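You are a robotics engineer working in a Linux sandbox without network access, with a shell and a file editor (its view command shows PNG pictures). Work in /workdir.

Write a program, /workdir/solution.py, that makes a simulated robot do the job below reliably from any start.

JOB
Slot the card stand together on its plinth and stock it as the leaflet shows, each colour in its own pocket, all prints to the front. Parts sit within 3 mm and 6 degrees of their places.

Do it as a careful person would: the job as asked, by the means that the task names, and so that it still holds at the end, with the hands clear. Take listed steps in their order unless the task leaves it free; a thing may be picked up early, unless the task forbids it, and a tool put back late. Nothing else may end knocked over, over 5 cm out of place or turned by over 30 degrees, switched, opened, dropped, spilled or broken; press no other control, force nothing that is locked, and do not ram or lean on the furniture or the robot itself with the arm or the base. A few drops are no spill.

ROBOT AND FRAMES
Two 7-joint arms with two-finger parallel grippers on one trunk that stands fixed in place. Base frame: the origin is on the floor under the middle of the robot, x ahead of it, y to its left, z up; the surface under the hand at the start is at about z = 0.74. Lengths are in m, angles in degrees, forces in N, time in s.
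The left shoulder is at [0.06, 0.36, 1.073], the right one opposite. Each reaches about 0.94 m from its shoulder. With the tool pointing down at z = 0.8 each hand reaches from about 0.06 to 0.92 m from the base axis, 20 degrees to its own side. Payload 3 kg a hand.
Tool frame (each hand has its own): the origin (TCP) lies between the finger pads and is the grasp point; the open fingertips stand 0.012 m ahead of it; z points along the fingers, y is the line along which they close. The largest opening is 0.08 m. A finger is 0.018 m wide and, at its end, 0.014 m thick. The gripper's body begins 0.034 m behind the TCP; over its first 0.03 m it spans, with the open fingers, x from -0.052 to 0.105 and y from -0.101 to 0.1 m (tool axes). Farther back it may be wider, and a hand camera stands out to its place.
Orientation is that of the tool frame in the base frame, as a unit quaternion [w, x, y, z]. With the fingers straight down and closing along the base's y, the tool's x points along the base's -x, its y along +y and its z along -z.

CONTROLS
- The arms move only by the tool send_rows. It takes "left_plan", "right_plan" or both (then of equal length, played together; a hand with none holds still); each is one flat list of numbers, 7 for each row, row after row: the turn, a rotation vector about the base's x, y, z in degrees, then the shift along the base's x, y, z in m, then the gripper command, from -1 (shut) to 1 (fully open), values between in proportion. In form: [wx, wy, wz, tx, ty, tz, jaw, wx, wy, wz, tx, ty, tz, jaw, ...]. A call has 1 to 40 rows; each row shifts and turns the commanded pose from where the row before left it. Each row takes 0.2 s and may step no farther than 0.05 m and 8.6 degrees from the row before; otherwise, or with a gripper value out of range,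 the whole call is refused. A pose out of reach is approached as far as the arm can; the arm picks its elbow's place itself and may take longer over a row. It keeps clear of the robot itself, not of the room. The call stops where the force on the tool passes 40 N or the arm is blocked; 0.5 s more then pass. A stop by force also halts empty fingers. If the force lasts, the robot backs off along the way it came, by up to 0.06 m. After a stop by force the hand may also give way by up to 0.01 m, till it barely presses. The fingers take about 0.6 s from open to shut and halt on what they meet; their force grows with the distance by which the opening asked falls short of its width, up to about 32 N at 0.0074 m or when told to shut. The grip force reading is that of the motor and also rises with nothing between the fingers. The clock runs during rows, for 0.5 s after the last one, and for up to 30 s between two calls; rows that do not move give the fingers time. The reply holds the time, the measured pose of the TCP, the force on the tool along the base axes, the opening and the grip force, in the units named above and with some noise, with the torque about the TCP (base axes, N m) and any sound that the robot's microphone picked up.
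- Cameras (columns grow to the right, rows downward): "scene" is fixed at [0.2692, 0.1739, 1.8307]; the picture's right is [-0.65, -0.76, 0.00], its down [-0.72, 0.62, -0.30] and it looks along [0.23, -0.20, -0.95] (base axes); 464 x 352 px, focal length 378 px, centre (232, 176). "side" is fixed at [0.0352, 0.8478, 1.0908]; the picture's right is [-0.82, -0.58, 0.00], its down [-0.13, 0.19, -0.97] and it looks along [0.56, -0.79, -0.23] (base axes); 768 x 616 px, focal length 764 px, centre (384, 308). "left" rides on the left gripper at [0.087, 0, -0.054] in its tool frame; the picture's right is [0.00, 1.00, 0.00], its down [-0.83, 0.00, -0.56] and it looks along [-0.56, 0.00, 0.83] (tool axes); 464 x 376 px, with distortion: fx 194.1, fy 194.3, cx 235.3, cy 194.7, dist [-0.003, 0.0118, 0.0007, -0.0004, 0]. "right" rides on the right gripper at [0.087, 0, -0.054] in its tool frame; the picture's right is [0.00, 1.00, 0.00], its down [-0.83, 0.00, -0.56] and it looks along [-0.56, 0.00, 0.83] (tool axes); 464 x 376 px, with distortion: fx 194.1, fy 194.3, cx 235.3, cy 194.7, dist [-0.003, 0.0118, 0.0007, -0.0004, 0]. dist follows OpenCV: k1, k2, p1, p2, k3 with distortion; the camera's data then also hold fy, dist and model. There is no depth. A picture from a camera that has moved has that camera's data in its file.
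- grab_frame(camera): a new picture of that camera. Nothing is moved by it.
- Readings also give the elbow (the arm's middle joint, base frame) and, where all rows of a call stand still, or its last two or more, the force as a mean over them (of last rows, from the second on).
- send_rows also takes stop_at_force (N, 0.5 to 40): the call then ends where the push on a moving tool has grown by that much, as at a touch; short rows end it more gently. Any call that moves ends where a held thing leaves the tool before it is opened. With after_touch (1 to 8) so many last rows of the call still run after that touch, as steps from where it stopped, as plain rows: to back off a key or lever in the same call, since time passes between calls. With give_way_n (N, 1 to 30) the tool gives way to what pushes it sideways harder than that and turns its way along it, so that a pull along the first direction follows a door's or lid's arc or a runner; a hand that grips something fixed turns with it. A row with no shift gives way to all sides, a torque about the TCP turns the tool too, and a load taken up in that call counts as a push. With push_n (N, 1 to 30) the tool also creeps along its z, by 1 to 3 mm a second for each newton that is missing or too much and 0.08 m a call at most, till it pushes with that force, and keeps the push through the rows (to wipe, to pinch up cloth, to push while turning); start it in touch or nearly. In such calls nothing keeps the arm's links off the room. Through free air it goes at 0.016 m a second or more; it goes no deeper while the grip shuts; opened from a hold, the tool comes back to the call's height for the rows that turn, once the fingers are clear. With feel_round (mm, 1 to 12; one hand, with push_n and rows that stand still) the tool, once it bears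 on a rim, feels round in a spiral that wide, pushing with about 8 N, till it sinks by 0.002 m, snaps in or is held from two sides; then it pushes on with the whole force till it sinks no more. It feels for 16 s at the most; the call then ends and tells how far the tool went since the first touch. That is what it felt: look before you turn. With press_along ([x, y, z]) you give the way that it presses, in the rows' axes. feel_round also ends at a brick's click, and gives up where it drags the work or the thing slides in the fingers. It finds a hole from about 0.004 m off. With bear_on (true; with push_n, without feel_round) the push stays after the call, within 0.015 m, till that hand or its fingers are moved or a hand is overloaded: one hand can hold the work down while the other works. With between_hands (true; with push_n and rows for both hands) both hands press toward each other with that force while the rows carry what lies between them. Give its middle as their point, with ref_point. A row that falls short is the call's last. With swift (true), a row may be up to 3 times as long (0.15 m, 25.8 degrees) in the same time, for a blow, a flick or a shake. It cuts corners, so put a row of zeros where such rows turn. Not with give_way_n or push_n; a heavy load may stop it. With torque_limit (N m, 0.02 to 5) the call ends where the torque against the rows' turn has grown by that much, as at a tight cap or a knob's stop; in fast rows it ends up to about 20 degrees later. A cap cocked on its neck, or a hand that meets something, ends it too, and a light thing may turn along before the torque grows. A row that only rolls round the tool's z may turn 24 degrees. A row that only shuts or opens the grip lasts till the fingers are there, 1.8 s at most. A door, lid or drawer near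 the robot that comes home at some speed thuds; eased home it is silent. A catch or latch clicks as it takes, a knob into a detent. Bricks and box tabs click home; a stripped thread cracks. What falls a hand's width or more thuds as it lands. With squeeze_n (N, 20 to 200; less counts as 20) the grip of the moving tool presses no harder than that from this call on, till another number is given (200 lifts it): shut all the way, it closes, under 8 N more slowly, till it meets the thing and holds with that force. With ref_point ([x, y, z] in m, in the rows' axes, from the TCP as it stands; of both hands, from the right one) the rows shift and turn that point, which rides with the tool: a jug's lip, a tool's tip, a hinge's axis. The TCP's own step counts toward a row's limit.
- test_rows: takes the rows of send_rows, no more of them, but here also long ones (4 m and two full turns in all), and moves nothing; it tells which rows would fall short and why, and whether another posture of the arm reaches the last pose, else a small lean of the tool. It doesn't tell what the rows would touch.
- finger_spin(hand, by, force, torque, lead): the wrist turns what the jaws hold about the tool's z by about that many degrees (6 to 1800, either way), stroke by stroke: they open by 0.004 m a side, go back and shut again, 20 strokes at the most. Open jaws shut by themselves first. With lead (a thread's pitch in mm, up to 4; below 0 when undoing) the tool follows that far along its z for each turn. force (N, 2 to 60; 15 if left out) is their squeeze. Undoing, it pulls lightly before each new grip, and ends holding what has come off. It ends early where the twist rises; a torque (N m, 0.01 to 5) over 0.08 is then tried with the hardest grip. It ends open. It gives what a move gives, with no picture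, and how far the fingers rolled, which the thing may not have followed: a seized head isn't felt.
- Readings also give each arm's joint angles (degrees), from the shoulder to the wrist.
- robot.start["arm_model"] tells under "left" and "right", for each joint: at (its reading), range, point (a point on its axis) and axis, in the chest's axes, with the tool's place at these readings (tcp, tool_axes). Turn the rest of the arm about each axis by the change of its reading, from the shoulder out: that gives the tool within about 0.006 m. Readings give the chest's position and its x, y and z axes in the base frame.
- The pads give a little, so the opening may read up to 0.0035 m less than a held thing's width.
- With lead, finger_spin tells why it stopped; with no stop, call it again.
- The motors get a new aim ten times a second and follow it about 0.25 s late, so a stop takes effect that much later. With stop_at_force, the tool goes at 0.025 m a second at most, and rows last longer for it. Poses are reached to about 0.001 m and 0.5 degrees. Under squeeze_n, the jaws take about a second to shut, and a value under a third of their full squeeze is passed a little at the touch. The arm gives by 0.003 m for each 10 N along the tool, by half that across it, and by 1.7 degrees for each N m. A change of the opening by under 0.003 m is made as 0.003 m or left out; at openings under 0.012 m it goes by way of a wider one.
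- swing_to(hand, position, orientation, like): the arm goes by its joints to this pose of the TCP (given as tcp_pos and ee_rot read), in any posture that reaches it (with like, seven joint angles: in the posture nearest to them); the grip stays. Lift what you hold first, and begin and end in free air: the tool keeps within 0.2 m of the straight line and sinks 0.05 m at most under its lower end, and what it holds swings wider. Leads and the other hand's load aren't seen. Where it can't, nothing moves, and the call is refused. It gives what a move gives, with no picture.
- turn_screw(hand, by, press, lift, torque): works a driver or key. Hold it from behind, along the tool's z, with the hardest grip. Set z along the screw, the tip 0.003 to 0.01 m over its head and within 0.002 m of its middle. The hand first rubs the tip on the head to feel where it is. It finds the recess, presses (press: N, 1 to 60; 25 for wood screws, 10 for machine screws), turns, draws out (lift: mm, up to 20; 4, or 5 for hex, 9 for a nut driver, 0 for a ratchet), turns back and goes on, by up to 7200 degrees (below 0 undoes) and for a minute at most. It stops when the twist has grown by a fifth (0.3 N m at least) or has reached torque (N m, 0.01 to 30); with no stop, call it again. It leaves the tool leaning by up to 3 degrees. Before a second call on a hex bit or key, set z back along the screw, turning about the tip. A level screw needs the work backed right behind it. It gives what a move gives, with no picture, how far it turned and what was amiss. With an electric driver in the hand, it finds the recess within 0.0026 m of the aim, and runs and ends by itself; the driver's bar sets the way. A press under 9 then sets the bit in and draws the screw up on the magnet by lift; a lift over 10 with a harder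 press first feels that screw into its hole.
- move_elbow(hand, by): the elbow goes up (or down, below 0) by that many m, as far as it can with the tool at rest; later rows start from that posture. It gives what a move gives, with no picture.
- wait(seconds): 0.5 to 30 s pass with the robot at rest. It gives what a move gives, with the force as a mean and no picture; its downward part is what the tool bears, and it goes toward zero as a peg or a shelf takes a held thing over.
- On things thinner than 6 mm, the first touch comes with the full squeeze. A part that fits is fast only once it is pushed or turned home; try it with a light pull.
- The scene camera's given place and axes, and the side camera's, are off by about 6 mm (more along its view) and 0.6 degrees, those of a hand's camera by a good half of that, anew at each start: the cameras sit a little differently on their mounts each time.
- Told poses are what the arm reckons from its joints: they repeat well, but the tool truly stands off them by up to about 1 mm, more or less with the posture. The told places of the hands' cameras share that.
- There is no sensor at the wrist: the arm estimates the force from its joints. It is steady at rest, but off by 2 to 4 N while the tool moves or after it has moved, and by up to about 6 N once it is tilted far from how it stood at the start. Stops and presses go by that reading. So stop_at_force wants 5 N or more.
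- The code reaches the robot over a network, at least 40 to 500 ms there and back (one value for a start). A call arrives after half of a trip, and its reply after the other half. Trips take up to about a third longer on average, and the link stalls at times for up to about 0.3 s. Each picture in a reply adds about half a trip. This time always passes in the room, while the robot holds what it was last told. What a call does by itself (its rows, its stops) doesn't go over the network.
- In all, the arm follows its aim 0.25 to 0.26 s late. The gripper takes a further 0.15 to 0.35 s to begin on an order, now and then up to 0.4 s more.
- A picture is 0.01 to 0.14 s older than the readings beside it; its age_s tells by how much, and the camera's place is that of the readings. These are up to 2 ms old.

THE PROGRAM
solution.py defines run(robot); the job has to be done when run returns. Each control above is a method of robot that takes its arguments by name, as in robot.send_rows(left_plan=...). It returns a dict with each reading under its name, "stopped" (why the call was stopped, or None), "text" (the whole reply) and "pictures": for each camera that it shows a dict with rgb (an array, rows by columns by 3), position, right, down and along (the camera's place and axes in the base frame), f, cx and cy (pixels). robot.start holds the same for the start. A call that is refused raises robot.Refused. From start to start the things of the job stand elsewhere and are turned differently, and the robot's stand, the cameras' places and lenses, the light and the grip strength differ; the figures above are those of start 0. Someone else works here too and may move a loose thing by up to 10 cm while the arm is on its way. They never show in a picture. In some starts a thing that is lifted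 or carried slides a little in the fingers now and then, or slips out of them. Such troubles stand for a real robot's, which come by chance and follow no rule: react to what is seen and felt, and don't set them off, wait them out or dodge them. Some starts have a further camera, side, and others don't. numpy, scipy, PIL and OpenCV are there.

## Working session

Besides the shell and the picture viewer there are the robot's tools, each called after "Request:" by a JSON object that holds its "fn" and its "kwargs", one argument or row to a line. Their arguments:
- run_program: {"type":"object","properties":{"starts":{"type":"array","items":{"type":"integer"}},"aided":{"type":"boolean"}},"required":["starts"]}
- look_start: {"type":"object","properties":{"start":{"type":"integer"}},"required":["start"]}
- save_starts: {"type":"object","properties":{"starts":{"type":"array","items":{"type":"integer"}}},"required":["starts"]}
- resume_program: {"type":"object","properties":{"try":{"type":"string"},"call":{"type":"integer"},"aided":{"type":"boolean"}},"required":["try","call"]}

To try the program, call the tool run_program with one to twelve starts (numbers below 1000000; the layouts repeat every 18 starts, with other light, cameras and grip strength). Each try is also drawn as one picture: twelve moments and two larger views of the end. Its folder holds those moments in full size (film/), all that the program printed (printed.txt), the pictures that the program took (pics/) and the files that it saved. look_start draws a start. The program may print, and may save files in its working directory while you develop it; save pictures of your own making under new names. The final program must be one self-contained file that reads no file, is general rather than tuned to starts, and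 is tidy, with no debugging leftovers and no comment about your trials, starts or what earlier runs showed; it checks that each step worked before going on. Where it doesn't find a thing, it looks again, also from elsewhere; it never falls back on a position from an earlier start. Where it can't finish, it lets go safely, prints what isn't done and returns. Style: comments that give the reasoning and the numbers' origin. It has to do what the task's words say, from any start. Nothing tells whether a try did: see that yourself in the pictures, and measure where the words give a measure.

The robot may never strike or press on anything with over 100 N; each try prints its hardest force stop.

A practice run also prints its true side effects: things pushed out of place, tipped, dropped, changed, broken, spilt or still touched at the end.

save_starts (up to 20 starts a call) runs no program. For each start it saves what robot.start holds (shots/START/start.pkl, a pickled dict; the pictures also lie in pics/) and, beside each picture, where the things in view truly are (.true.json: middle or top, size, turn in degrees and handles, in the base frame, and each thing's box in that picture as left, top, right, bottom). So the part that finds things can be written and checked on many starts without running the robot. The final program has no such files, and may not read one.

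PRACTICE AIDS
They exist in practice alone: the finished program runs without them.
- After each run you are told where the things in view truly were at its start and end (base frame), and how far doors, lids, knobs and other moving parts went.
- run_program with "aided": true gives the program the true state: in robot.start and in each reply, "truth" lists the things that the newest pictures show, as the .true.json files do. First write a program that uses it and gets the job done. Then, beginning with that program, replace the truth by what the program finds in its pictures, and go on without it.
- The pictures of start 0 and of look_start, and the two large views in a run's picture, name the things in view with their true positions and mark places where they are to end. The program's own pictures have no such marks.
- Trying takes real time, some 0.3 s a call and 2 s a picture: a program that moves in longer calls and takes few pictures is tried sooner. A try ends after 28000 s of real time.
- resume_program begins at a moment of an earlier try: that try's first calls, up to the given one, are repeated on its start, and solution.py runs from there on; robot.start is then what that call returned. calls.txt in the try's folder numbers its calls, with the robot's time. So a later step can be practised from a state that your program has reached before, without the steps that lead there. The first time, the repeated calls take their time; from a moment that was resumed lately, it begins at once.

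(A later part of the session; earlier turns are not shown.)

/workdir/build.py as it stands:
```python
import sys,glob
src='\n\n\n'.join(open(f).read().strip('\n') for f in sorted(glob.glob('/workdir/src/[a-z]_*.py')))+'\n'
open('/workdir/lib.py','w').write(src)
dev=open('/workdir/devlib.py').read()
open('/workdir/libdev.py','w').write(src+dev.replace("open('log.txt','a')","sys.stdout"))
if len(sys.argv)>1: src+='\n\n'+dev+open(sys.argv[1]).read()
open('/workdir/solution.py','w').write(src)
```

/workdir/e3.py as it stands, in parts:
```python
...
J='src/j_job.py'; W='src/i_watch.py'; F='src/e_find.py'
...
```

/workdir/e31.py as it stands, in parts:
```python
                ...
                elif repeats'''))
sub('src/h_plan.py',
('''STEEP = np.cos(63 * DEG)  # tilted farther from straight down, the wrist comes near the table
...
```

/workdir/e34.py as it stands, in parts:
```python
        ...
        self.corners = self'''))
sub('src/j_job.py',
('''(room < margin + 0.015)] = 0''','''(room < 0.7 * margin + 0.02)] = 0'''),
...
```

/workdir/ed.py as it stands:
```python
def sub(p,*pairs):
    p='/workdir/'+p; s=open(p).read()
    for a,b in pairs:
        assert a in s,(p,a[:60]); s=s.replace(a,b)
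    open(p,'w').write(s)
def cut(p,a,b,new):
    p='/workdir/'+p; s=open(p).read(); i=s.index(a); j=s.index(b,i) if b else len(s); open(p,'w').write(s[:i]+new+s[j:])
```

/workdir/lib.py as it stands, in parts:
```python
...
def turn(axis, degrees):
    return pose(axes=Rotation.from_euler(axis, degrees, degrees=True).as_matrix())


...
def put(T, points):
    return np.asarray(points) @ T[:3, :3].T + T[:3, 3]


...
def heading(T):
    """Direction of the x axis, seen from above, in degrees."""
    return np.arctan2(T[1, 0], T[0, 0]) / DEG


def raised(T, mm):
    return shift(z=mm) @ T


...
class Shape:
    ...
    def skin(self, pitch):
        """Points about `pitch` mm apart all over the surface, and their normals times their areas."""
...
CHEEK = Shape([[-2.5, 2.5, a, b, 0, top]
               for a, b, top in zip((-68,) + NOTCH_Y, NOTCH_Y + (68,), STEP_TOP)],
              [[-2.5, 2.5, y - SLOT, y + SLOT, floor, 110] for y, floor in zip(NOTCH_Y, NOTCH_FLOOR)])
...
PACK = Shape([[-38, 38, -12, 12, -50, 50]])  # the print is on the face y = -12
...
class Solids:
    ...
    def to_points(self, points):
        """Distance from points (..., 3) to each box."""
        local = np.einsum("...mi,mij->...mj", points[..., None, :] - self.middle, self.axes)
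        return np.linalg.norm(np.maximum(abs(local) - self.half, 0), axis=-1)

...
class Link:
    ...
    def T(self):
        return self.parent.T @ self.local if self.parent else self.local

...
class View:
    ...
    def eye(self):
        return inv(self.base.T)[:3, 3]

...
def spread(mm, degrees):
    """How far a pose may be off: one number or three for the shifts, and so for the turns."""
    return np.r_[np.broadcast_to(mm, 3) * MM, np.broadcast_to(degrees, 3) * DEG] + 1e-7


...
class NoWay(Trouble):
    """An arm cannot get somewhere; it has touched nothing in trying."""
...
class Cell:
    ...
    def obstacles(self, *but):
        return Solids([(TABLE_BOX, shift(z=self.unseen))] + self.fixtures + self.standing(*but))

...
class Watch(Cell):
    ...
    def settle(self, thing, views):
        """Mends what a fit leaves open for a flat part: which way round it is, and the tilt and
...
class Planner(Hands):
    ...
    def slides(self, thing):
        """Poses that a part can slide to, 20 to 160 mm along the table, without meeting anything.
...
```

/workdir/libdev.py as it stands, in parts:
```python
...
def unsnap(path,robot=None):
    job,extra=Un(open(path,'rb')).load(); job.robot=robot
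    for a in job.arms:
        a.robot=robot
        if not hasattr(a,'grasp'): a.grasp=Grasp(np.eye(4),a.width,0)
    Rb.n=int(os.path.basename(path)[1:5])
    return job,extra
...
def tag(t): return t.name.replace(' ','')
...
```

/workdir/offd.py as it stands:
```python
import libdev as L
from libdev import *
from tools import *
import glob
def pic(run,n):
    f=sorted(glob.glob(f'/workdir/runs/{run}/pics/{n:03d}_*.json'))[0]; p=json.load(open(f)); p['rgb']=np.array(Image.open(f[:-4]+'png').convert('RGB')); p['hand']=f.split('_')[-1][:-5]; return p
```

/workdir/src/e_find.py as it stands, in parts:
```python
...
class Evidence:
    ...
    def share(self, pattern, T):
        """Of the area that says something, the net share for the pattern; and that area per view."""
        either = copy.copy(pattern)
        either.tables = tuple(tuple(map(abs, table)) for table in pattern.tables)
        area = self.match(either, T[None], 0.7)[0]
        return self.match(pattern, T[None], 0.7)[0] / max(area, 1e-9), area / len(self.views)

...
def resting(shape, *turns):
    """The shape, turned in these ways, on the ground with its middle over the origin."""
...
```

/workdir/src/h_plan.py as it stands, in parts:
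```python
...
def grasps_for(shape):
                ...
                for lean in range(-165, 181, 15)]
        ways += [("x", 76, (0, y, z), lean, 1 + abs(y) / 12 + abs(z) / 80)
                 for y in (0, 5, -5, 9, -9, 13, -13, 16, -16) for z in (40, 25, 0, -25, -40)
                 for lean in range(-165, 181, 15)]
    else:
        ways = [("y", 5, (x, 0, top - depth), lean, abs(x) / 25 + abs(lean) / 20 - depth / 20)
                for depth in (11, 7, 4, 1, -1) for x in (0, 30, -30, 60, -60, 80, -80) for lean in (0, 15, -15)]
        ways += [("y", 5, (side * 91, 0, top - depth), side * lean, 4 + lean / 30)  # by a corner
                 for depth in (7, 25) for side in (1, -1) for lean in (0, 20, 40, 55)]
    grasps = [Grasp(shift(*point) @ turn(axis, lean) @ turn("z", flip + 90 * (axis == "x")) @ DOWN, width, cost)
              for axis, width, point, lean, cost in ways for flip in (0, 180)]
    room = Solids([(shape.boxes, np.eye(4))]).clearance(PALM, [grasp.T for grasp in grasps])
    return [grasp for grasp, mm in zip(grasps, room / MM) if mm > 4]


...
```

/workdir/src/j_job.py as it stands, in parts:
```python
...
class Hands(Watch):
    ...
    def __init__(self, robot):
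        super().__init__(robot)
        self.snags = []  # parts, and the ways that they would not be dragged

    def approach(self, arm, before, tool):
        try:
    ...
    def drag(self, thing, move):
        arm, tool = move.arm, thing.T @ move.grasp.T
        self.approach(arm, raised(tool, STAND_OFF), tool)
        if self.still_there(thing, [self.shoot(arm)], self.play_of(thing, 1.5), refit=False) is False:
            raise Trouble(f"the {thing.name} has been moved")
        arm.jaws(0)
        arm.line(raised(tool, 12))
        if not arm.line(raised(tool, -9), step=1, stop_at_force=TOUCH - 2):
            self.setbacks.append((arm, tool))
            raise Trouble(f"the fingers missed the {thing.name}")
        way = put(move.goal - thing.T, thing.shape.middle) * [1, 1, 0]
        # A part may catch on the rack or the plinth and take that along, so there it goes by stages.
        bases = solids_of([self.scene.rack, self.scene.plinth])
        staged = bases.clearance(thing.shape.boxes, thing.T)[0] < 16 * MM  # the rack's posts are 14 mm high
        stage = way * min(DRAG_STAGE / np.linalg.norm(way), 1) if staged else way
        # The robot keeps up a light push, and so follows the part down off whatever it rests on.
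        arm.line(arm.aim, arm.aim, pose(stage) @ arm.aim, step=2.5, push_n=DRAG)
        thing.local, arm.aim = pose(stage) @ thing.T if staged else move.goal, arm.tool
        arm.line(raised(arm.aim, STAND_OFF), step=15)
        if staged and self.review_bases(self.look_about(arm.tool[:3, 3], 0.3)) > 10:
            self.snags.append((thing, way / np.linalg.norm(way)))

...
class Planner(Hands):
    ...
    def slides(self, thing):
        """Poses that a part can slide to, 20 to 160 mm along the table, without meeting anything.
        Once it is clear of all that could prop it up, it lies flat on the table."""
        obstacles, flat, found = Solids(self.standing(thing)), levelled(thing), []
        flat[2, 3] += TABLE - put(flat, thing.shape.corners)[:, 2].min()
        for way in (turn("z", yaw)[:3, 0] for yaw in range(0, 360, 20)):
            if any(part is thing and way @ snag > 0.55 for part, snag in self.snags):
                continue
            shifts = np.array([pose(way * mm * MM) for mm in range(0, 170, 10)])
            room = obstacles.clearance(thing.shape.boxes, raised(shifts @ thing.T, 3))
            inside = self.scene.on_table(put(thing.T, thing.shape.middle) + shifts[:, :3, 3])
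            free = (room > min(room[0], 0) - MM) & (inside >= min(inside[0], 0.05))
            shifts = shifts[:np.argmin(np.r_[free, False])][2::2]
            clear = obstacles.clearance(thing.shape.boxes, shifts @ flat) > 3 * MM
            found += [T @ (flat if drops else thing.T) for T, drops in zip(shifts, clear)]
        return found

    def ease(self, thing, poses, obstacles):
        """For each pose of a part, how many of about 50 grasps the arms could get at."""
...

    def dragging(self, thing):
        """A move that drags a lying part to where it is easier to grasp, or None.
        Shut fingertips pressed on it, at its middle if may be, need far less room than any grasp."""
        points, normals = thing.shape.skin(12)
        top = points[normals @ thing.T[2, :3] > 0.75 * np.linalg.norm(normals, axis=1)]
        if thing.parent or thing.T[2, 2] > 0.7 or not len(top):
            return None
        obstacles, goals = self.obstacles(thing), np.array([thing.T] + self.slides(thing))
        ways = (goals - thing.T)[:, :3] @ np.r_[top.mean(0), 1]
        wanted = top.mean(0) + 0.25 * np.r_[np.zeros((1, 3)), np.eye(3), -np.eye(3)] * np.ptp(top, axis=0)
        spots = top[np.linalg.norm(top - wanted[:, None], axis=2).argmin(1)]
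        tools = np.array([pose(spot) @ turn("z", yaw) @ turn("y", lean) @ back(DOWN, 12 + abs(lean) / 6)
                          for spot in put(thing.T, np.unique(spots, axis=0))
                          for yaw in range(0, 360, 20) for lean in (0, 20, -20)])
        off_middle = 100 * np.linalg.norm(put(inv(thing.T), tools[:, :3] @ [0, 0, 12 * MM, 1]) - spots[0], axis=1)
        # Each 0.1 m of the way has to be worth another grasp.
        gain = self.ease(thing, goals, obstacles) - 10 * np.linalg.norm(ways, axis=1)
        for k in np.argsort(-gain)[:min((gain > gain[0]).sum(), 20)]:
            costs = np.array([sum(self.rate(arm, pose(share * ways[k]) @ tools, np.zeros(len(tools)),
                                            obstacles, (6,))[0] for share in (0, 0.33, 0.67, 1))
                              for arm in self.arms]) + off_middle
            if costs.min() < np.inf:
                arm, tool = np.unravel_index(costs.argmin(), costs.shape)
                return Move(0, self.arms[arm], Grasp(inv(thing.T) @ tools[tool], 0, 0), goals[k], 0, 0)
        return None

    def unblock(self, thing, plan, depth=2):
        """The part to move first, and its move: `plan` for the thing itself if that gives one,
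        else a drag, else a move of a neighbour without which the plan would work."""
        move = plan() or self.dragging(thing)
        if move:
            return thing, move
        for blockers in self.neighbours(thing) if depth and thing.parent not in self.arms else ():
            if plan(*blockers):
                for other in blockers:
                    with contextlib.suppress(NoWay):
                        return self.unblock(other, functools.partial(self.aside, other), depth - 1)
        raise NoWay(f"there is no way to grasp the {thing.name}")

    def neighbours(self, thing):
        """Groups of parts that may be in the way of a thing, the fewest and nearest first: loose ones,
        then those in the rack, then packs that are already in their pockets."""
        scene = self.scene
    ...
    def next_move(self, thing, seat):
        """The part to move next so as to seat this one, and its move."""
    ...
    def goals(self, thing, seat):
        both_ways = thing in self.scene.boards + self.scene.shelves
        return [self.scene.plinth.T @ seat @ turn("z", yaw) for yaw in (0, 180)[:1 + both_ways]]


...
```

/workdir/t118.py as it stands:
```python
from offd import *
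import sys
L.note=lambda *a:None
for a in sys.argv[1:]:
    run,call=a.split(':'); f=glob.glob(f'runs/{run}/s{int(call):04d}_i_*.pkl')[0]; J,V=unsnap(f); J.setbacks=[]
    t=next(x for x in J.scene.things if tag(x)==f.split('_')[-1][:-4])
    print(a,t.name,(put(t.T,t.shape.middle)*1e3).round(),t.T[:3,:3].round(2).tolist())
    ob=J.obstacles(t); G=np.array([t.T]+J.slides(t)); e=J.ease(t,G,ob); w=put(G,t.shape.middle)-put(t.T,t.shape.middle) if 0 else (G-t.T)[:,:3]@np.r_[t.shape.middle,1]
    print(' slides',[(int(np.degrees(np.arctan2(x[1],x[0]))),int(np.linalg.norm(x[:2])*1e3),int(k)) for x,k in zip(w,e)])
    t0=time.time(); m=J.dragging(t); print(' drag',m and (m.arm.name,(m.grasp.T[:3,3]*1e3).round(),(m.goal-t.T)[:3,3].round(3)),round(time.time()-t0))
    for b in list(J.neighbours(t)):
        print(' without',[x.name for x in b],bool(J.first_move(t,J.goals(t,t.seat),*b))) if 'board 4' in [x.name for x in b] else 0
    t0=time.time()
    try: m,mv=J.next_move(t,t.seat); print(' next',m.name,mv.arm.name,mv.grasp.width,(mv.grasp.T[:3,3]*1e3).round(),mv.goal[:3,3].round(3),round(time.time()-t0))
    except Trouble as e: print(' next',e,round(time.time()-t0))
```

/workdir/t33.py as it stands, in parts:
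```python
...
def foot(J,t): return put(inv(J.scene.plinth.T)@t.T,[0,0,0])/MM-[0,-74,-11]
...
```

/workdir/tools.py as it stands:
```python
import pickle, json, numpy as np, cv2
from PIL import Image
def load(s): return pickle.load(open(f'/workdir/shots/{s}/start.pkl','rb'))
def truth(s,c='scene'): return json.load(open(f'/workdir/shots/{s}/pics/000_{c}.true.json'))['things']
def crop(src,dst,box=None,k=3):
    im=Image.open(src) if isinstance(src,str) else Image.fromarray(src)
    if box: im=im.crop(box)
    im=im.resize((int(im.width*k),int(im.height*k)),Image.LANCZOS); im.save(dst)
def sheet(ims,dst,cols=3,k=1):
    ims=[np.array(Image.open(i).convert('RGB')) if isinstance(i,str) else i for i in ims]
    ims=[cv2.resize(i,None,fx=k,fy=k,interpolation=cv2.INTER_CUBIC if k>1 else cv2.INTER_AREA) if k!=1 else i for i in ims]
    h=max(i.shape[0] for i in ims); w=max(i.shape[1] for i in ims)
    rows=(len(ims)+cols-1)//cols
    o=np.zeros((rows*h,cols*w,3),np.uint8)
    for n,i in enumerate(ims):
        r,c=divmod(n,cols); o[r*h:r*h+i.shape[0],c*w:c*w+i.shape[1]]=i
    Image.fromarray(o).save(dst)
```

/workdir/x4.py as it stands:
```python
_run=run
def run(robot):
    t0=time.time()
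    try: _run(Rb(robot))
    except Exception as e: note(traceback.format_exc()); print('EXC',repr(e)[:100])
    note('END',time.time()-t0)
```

```bash
cd /workdir && grep -n "^class\|^def \|    def " src/e_find.py | tr '\n' ' ' | sed 's/  */ /g'; echo; awk '/^class Outlines/{f=1} /^class Scene/{f=0} f' src/e_find.py; awk '/def find_loose/{f=1} /def find_tray|def read_print|def orient/{f=0} f' src/e_find.py
```

```text
3:def merits(*wanted, worth=1.0, **special): 16:def only(kind, worth=1.0): 20:class Pattern: 24: def __init__(self, *patches, strokes=None): 32:def pattern_of(thing, pitch): 54:def flat_patch(boxes, pitch, table, cut=()): 61:def leaflet_pattern(): 70:def rack_pattern(parts): 82:class Evidence: 85: def __init__(self, views, known=(), colour=None): 110: def _dark_patches(view): 112: def tidied(mask, operation, size): 121: def _framed(mask): 129: def match(self, pattern, poses, blur): 147: def share(self, pattern, T): 154: def likely_places(self, colours, region, height, count): 167: def climb(self, pattern, poses, wander, blurs, keep, loose=None, ceiling=0): 190:class Outlines(Evidence): 195: def __init__(self, views, known, colour): 213: def match(self, pattern, poses, blur): 232:def grid(region, pitch): 236:def every_way(places, rests, yaws): 245:def resting(shape, *turns): 254:class Scene: 259: def __init__(self): 273: def known(self, *but): 276: def family(self, thing): 280: def find_plinth(self, views): 296: def find_base(self, base, views): 315: def find_leaflet(self, views): 333: def _map_colours(evidence, leaflet): 341: def read_map(self, views): 348: def find_rack(self, views): 364: def find_tray(self, views): 373: def find_table(self, views): 386: def on_table(self, points): 390: def on_tray(self, points): 394: def find_loose(self, thing, views,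 region=REGION, heights=(0.02, 0.06)): 411: def find_outline(self, thing, views, region, heights): 421: def _place(self, thing, evidence, places, blurs, keep): 441: def colour_fits(self, thing, views): 448: def read_print(self, pack, views): 457: def orient(self, part, views): 474: def _contrast(self, part, faces, views): 486: def _colours(self, thing, marks, view): 498: def _darkness(self, sign, views): 507: def _label(self, pack, views, y): 517: def _writing(self, pack, views, end): 
class Outlines(Evidence):
    """Evidence for a part on ground of its own colour: edges that nothing known accounts for count too."""

    WAYS = 8  # directions that are told apart

    def __init__(self, views, known, colour):
        super().__init__(views, known, colour)
        self.distances, self.fields = [], {}
        for view in views:
            grey = cv2.GaussianBlur(np.log(view.rgb.mean(2) + 10), (0, 0), 0.8)
            dx, dy = [np.int16(125 * cv2.Sobel(grey, cv2.CV_32F, *order)) for order in ((1, 0), (0, 1))]
            # Wood grain stays under 3 % of brightness a pixel, the shade along a part's edge does not.
            edges = (cv2.Canny(dx, dy, 18, 30, L2gradient=True) > 0) & ~view.cover(view.robot)
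            own = [view.edge_samples(thing, solids_of(known)) for thing in known]
            at, normals = np.concatenate([s.at for s in own]), np.concatenate([s.normals for s in own])
            layers = []
            for way in np.arange(self.WAYS) * np.pi / self.WAYS:
                layer = np.uint8(edges & (abs(np.sin(np.arctan2(dy, dx) - way)) < 0.35))
                for u, v in at[abs(normals @ [np.cos(way), np.sin(way)]) > 0.8]:
                    cv2.circle(layer, (round(u), round(v)), 3, 0, -1)
                layers.append(cv2.distanceTransform(1 - layer, cv2.DIST_L2, 3))
            self.distances.append(layers)

    def match(self, pattern, poses, blur):
        """An edge that is borne out counts as a band 12 mm wide, less what is usual round there."""
        if blur not in self.fields:
            near = np.exp(-(np.array(self.distances) / (1.3 * blur)) ** 2)
            self.fields = {blur: near - [[cv2.GaussianBlur(layer, (0, 0), 15) for layer in layers] for layers in near]}
        gain = super().match(pattern, poses, blur)
        for view, field in zip(self.views, self.fields[blur]):
            C = (view.base.T @ poses).astype(np.float32)
            points, runs, *faces = C[:, :3, :3] @ pattern.strokes.transpose(1, 2, 0)[:, None]
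            points += C[:, :3, 3:]
            slope = points[:, :2] / np.maximum(points[:, 2:], 0.01)
            u, v = [(slope[:, a] * view.focal[a] + view.centre[a] + 0.5).astype(np.int32) for a in (0, 1)]
            du, dv = (runs[:, :2] - slope * runs[:, 2:]).transpose(1, 0, 2)
            way = np.round(np.arctan2(du, -dv) / np.pi * self.WAYS).astype(int) % self.WAYS
            seen = (u >= 0) & (u < view.size[0]) & (v >= 0) & (v < view.size[1]) & ((faces * points).sum(2) < 0).any(0)
            gain += (field[way, v * seen, u * seen] * seen * np.hypot(du, dv)).sum(1) * 12 * MM
        return gain


def grid(region, pitch):
    return np.stack(np.meshgrid(*[np.arange(a, b, pitch) for a, b in region]), -1)


def every_way(places, rests, yaws):
    """Poses for all places, ways to rest (poses over a place on the ground) and yaws."""
    turned = np.array([turn("z", yaw) @ rest for rest in rests for yaw in yaws])
    poses = np.tile(turned, (len(places), 1, 1, 1))
    poses[..., :2, 3] += places[:, None, :2]
    poses[..., 2, 3] += TABLE
    return poses.reshape(-1, 4, 4)


def resting(shape, *turns):
    """The shape, turned in these ways, on the ground with its middle over the origin."""
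    out = []
    for T in turns:
        corners = put(T, shape.corners)
        out.append(pose(-np.r_[put(T, shape.middle)[:2], corners[:, 2].min()]) @ T)
    return out


    def find_loose(self, thing, views, region=REGION, heights=(0.02, 0.06)):
        """Looks for a part that stands, leans or lies in the region, with its middle near one of
        these heights over the table; says whether it is there."""
        others, before = self.known(thing, self.tray, self.rack), (thing.local, thing.parent)
        colours = [thing.colour, "print"][thing.colour == "white":]
        for _ in range(3):
            evidence = Evidence(views, others, thing.colour)
            places = [evidence.likely_places(colours, region, TABLE + height, 35 + 215 * (thing.shape is SIGN))
                      for height in heights]  # much is as dark as the sign
            edges = self._place(thing, evidence, places, (4, 3), 24)
            # In its true pose a part bears out well over half of its area and of its edges.
            if evidence.share(pattern_of(thing, 7), thing.T)[0] > 0.4 and edges > 0.5:
                return True
            others.append(copy.copy(thing))  # something else of that colour: look past it
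        thing.local, thing.parent = before
        return False

    def find_outline(self, thing, views, region, heights):
        """The same for a part that colour does not set off from what it has fallen on."""
        places = [Evidence(views, (), thing.colour).likely_places([thing.colour], region, TABLE + height, 250)
                  for height in heights]
        evidence = Outlines(views, self.known(thing, self.tray, self.rack), thing.colour)
        found = self._place(thing, evidence, places, (6, 4, 2.5), 150) > 0.7 and self.colour_fits(thing, views)
        if not found:
            thing.local = None
        return found

    def _place(self, thing, evidence, places, blurs, keep):
        """Gives a part the pose that matches best, from starts with its middle near the places, which
        come in sets of one height each. Returns the share of its edges that is then borne out."""
        shape, middle, starts = thing.shape, pose(thing.shape.middle), []
        leans = (0, 90, -90, 30, -30, 60, -60) if thing in self.racked else (0, 90, -90)
        rests = resting(shape, *[turn("y" if shape is CHEEK else "x", lean) for lean in leans],
                        *[turn("y", 90)] * (shape is PACK))
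        ceiling = places[-1][0, 2] - TABLE - 0.044
        for level in places:
            starts.append(every_way(level, rests, range(0, 360, 20)))
            starts[-1][:, 2, 3] += np.clip(level[0, 2] - (starts[-1] @ middle)[:, 2, 3], 4 * MM, ceiling - 8 * MM)
        rough = evidence.climb(pattern_of(thing, 16), np.concatenate(starts), spread((7, 7, 3), (5, 5, 9)), blurs, keep,
                               shape, ceiling)[:6]
        both_ways = np.concatenate([rough, rough @ middle @ turn("z", 180) @ inv(middle)])
        thing.parent, thing.local = None, evidence.climb(pattern_of(thing, 7), both_ways, spread(2.5, 3), (2, 1.3, 0.7),
                                                         6, shape, ceiling)[0]
        edges, count = fit(evidence.views, [thing], {thing: spread(4, 5)}, self.known(), (3, 2, 1.5, 1.5))[thing]
        beyond = self.table is not None and self.on_table(put(thing.T, [shape.middle]))[0] < -0.12
        return edges * (count > 25 and not beyond)

    def colour_fits(self, thing, views):
        """Edges alone can be found in wood grain too; this asks whether the colour is there."""
        if thing.shape is SIGN:
            return self._darkness(thing, views) > (0.6 if thing.parent else 0.3)  # lying, it mirrors the lamps
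        evidence = Evidence(views, self.known(thing, self.tray, self.rack), thing.colour)
        return evidence.share(pattern_of(thing, 7), thing.T)[0] > -0.3
```

```bash
cd /workdir && cat > e35.py <<'E'
from ed import *
sub('src/e_find.py',("""        leans = (0, 90, -90, 30, -30, 60, -60) if thing in self.racked else (0, 90, -90)
        rests = resting(shape, *[turn("y" if shape is CHEEK else "x", lean) for lean in leans],
                        *[turn("y", 90)] * (shape is PACK))
""","""        along, across = "yx" if shape is CHEEK else "xy"
        turns = [turn(along, lean) for lean in (0, 90, -90)] + [turn("y", 90)] * (shape is PACK)
        if thing in self.racked:  # a flat part may also lean, or lie with one end propped up
            turns += [turn(along, lean) for lean in (30, -30, 60, -60)]
            turns += [turn(across, 28) @ turn(along, lean) for lean in (90, -90)]
        rests = resting(shape, *turns)
"""))
sub('src/h_plan.py',("""                 for depth in (7, 25) for side in (1, -1) for lean in (0, 20, 40, 55)]
""","""                 for depth in (7, 25) for side in (1, -1) for lean in (0, 20, 40, 55)]
        # Whatever edge of a fallen board sticks out will do to hand it over: an end, or the foot.
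        ways += [("y", 5, (side * 89, 0, z), side * lean, 6)
                 for z in (9, top / 2) for side in (1, -1) for lean in (70, 90, 110, 135)]
        ways += [("y", 5, (x, 0, 8), 180 + lean, 6 + abs(x) / 50) for x in (0, 45, -45, 87, -87) for lean in (0, 25, -25)]
"""))
sub('src/j_job.py',("""        for way in (turn("z", yaw)[:3, 0] for yaw in range(0, 360, 20)):
""","""        lengthwise = heading(thing.T @ turn("z", 90 * (thing.shape is CHEEK)))
        for way in (turn("z", lengthwise + yaw)[:3, 0] for yaw in range(0, 360, 18)):
"""),
("""    def dragging(self, thing):
        \"\"\"A move that drags a lying part to where it is easier to grasp, or None.
""","""    def dragging(self, thing, for_room=False):
        \"\"\"A move that drags a lying part to where it is easier to grasp, or just has more room, or None.
"""),
("""        wanted = top.mean(0) + 0.25 * np.r_[np.zeros((1, 3)), np.eye(3), -np.eye(3)] * np.ptp(top, axis=0)
""","""        wanted = top.mean(0) + np.concatenate([share * np.eye(3) for share in (0, 0.25, -0.25, 0.42, -0.42)]) * np.ptp(top, axis=0)
"""),
("""        gain = self.ease(thing, goals, obstacles) - 10 * np.linalg.norm(ways, axis=1)
""","""        gain = self.ease(thing, goals, obstacles) - 10 * np.linalg.norm(ways, axis=1)
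        if for_room:  # a hand needs up to 0.1 m round it, at the height of its palm
            palms = np.array([put(raised(T, 45), spots) for T in goals])
            gain += 100 * np.minimum(obstacles.to_points(palms).min(2), 0.1).mean(1)
"""),
("""                        return self.unblock(other, functools.partial(self.aside, other), depth - 1)
        raise NoWay(f"there is no way to grasp the {thing.name}")
""","""                        return self.unblock(other, functools.partial(self.aside, other), depth - 1)
        move = self.dragging(thing, for_room=True)
        if not move:
            raise NoWay(f"there is no way to grasp the {thing.name}")
        return thing, move
"""))
E
python e35.py && python build.py x4.py && sed -i 's/^    for b in list(J.neighbours(t)):/    for b in []:/; s/m=J.dragging(t);/m=J.dragging(t,True);/' t118.py && timeout 500 python t118.py 057_start130:249 057_start132:232; cat > t119.py <<'E'
from offd import *
import sys
L.note=lambda *a:None
ims=[]
for a in sys.argv[1:]:
    run,call=a.split(':'); f=glob.glob(f'runs/{run}/s{int(call):04d}_about*.pkl')[0]; J,V=unsnap(f); S=J.scene; J.setbacks=[]
    t=next(x for x in S.things if x.local is None); place=put(t.last,t.shape.middle); region=place[:2,None]+[-.16,.16]
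    best=None
    for find in (S.find_loose,S.find_outline):
        t0=time.time(); ok=find(t,V,region,(.02,.06,.1,.15)); print(a,find.__name__,ok,ok and ((put(t.T,t.shape.middle)*1e3).round(),t.T[2,:3].round(2),round(J.share(t,V,spread(.3,.3)),2)),round(time.time()-t0))
        if ok: best=t.local
    if best is not None:
        t.local=best; J.settle(t,V)
        try: m,mv=J.next_move(t,t.seat); print(' next',m.name,mv.arm.name,mv.grasp.width,(mv.grasp.T[:3,3]*1e3).round(),mv.goal[:3,3].round(3))
        except Trouble as e: print(' next',e)
E
ls runs/057_start126/*about* | head -3; ls runs/057_start131/*about* | head -3; timeout 400 python t119.py 057_start126:216 057_start126:222 057_start131:243 057_start131:249
```

```text
057_start130:249 board 3 [550. 119. 755.] [[0.99, -0.02, 0.15], [-0.15, -0.11, 0.98], [-0.0, -0.99, -0.11]]
 slides [(0, 0, 0), (-8, 19, 0), (-8, 40, 0), (-8, 60, 0), (171, 19, 0), (171, 40, 0), (171, 60, 0), (171, 79, 0), (171, 99, 0), (171, 120, 0), (171, 139, 9), (-26, 20, 0), (-26, 40, 0)]
 drag ('left', array([ 10., -17.,  50.]), array([ 0.04, -0.01,  0.  ])) 3
 next board 3 left 0 [ 10. -17.  50.] [0.58 0.07 0.76] 7
057_start132:232 board 3 [581. 202. 777.] [[0.32, 0.49, 0.81], [-0.95, 0.13, 0.29], [0.04, -0.86, 0.51]]
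 slides [(0, 0, 0), (108, 20, 0), (108, 40, 0), (108, 60, 0)]
 drag None 0
 next there is no way to grasp the board 3 13
runs/057_start126/s0216_about.pkl
runs/057_start126/s0222_about.pkl
runs/057_start126/s0263_about.pkl
runs/057_start131/s0243_about.pkl
runs/057_start131/s0249_about.pkl
runs/057_start131/s0308_about.pkl
057_start126:216 fl False False 5
057_start126:216 fo True (array([562., -20., 820.]), array([0.51, 0.81, 0.28]), np.float64(0.91)) 9
 next board 3 left 5 [-91.   0.  81.] [ 0.55 -0.05  0.79]
057_start126:222 fl False False 4
057_start126:222 fo False False 9
057_start131:243 fl False False 4
057_start131:243 fo False False 9
057_start131:249 fl False False 4
057_start131:249 fo False False 9
```

```bash
cd /workdir && cat > t120.py <<'E'
# plays drags offline till a grasp comes up
from offd import *
import sys
L.note=lambda *a:None
for a in sys.argv[1:]:
    run,call=a.split(':'); f=glob.glob(f'runs/{run}/s{int(call):04d}_i_*.pkl')[0]; J,V=unsnap(f); J.setbacks=[]; J.snags=[]
    t=next(x for x in J.scene.things if tag(x)==f.split('_')[-1][:-4]); out=[]
    for k in range(9):
        t0=time.time()
        try: m,mv=J.next_move(t,t.seat)
        except Trouble as e: out.append('NOWAY'); break
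        if mv.grasp.width: out.append(f'grasp {m.name} w{mv.grasp.width} {mv.goal[:3,3].round(2)}'); break
        out.append(f'drag {m.name} {(put(mv.goal-m.T,m.shape.middle)*1e3).round()} {time.time()-t0:.0f}s'); m.local=mv.goal
    print(a,out)
E
timeout 500 python t120.py 057_start130:249; cat > t121.py <<'E'
from offd import *
L.note=lambda *a:None
f=glob.glob('runs/057_start132/s0232_i_*.pkl')[0]; J,V=unsnap(f); J.setbacks=[]
t=J.scene.boards[2]; ob=J.obstacles(t)
r=J.rate
def rate(arm,tools,w,o,p):
    c=r(arm,tools,w,o,p)
    if p==(6,): print(arm.name,len(tools),(c[0]<np.inf).sum(),end='; ')
    return c
J.rate=rate
J.dragging(t,True)
G=np.array([t.T]+J.slides(t)); pts=t.shape.skin(12)[0]
print([round(float(np.minimum(ob.to_points(put(raised(T,45),pts)).min(1),.1).mean()*100),2) for T in G])
E
timeout 200 python t121.py
```

```text
057_start130:249 ['drag board 3 [40. -6.  0.] 8s', 'NOWAY']
[3.62, 3.77, 3.75, 3.6]
```

```bash
cd /workdir && cat > e36.py <<'E'
from ed import *
sub('src/j_job.py',
("""    def dragging(self, thing, for_room=False):
        \"\"\"A move that drags a lying part to where it is easier to grasp, or just has more room, or None.
""","""    def dragging(self, thing, anywhere=False):
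        \"\"\"A move that drags a lying part to where it is easier to grasp, or None.
"""),
("""        gain = self.ease(thing, goals, obstacles) - 10 * np.linalg.norm(ways, axis=1)
        if for_room:  # a hand needs up to 0.1 m round it, at the height of its palm
            palms = np.array([put(raised(T, 45), spots) for T in goals])
            gain += 100 * np.minimum(obstacles.to_points(palms).min(2), 0.1).mean(1)
        for k in np.argsort(-gain)[:min((gain > gain[0]).sum(), 20)]:
""","""        lengths = np.linalg.norm(ways, axis=1)
        gain = self.ease(thing, goals, obstacles) - 10 * lengths
        gain -= gain[0]
        if anywhere:  # part of the way to a better place, or else far from where it has lain so far
            on_the_way = ways @ ways.T > 0.999 * np.outer(lengths, lengths)
            lain = [place for part, place in self.trail if part is thing] + [thing.T[:3, 3]]
            fresh = np.linalg.norm(goals[:, None, :2, 3] - np.array(lain)[:, :2], axis=2).min(1)
            gain = ((on_the_way * gain).max(1) + 10 * fresh) * (fresh > 0.015)
        for k in np.argsort(-gain)[:min((gain > 0).sum(), 20)]:
"""),
("self.dragging(thing, for_room=True)","self.dragging(thing, anywhere=True)"),
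("""        self.snags = []  # parts, and the ways that they would not be dragged
""","""        self.snags = []  # parts, and the ways that they would not be dragged
        self.trail = []  # parts, and the places that they have been dragged from
"""),
("""        # The robot keeps up a light push, and so follows""","""        self.trail.append((thing, thing.T[:3, 3]))
        # The robot keeps up a light push, and so follows"""))
E
python e36.py && python build.py x4.py && sed -i 's/J.snags=\[\]/J.snags=[]; J.trail=[]/; s/m.local=mv.goal/J.trail.append((m,m.T[:3,3])); m.local=mv.goal/' t120.py && timeout 550 python t120.py 057_start130:249 057_start132:232
```

```text
057_start130:249 ['drag board 3 [-119.   18.    0.] 7s', 'drag board 3 [-20.   3.   0.] 2s', 'grasp board 3 w27.5 [ 0.56 -0.07  1.02]']
057_start132:232 ['drag board 3 [-19.  57.   0.] 14s', 'drag board 3 [-51. 152.   0.] 15s', 'grasp board 3 w27.5 [ 0.49 -0.05  1.02]']
```

```bash
cd /workdir && python - <<'E'
from ed import *
sub('src/j_job.py',("""        move = self.dragging(thing, anywhere=True)
        if not move:
            raise NoWay(f"there is no way to grasp the {thing.name}")
        return thing, move
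""","""        move = last_resort and self.dragging(thing, anywhere=True)
        if not move:
            raise NoWay(f"there is no way to grasp the {thing.name}")
        return thing, move
"""),
("def unblock(self, thing, plan, depth=2):","def unblock(self, thing, plan, depth=2, last_resort=True):"),
("return self.unblock(other, functools.partial(self.aside, other), depth - 1)","return self.unblock(other, functools.partial(self.aside, other), depth - 1, False)"),
("""        else a drag, else a move of a neighbour without which the plan would work.\"\"\"""","""        else a drag, else a move of a neighbour without which the plan would work, else any drag.\"\"\""""))
E
python build.py x4.py && timeout 300 python smoke.py "[3]" 2>&1 | tail -3; python build.py x11.py
```

```text
                     ~~~~~~~~~~~~~~~~~~~~^^^^^^^^^^^^^^^^^^^^^^^^^^
cv2.error: OpenCV(4.12.0) /io/opencv/modules/imgproc/src/geometry.cpp:105: error: (-215:Assertion failed) total >= 0 && (depth == CV_32S || depth == CV_32F) in function 'pointPolygonTest'
```

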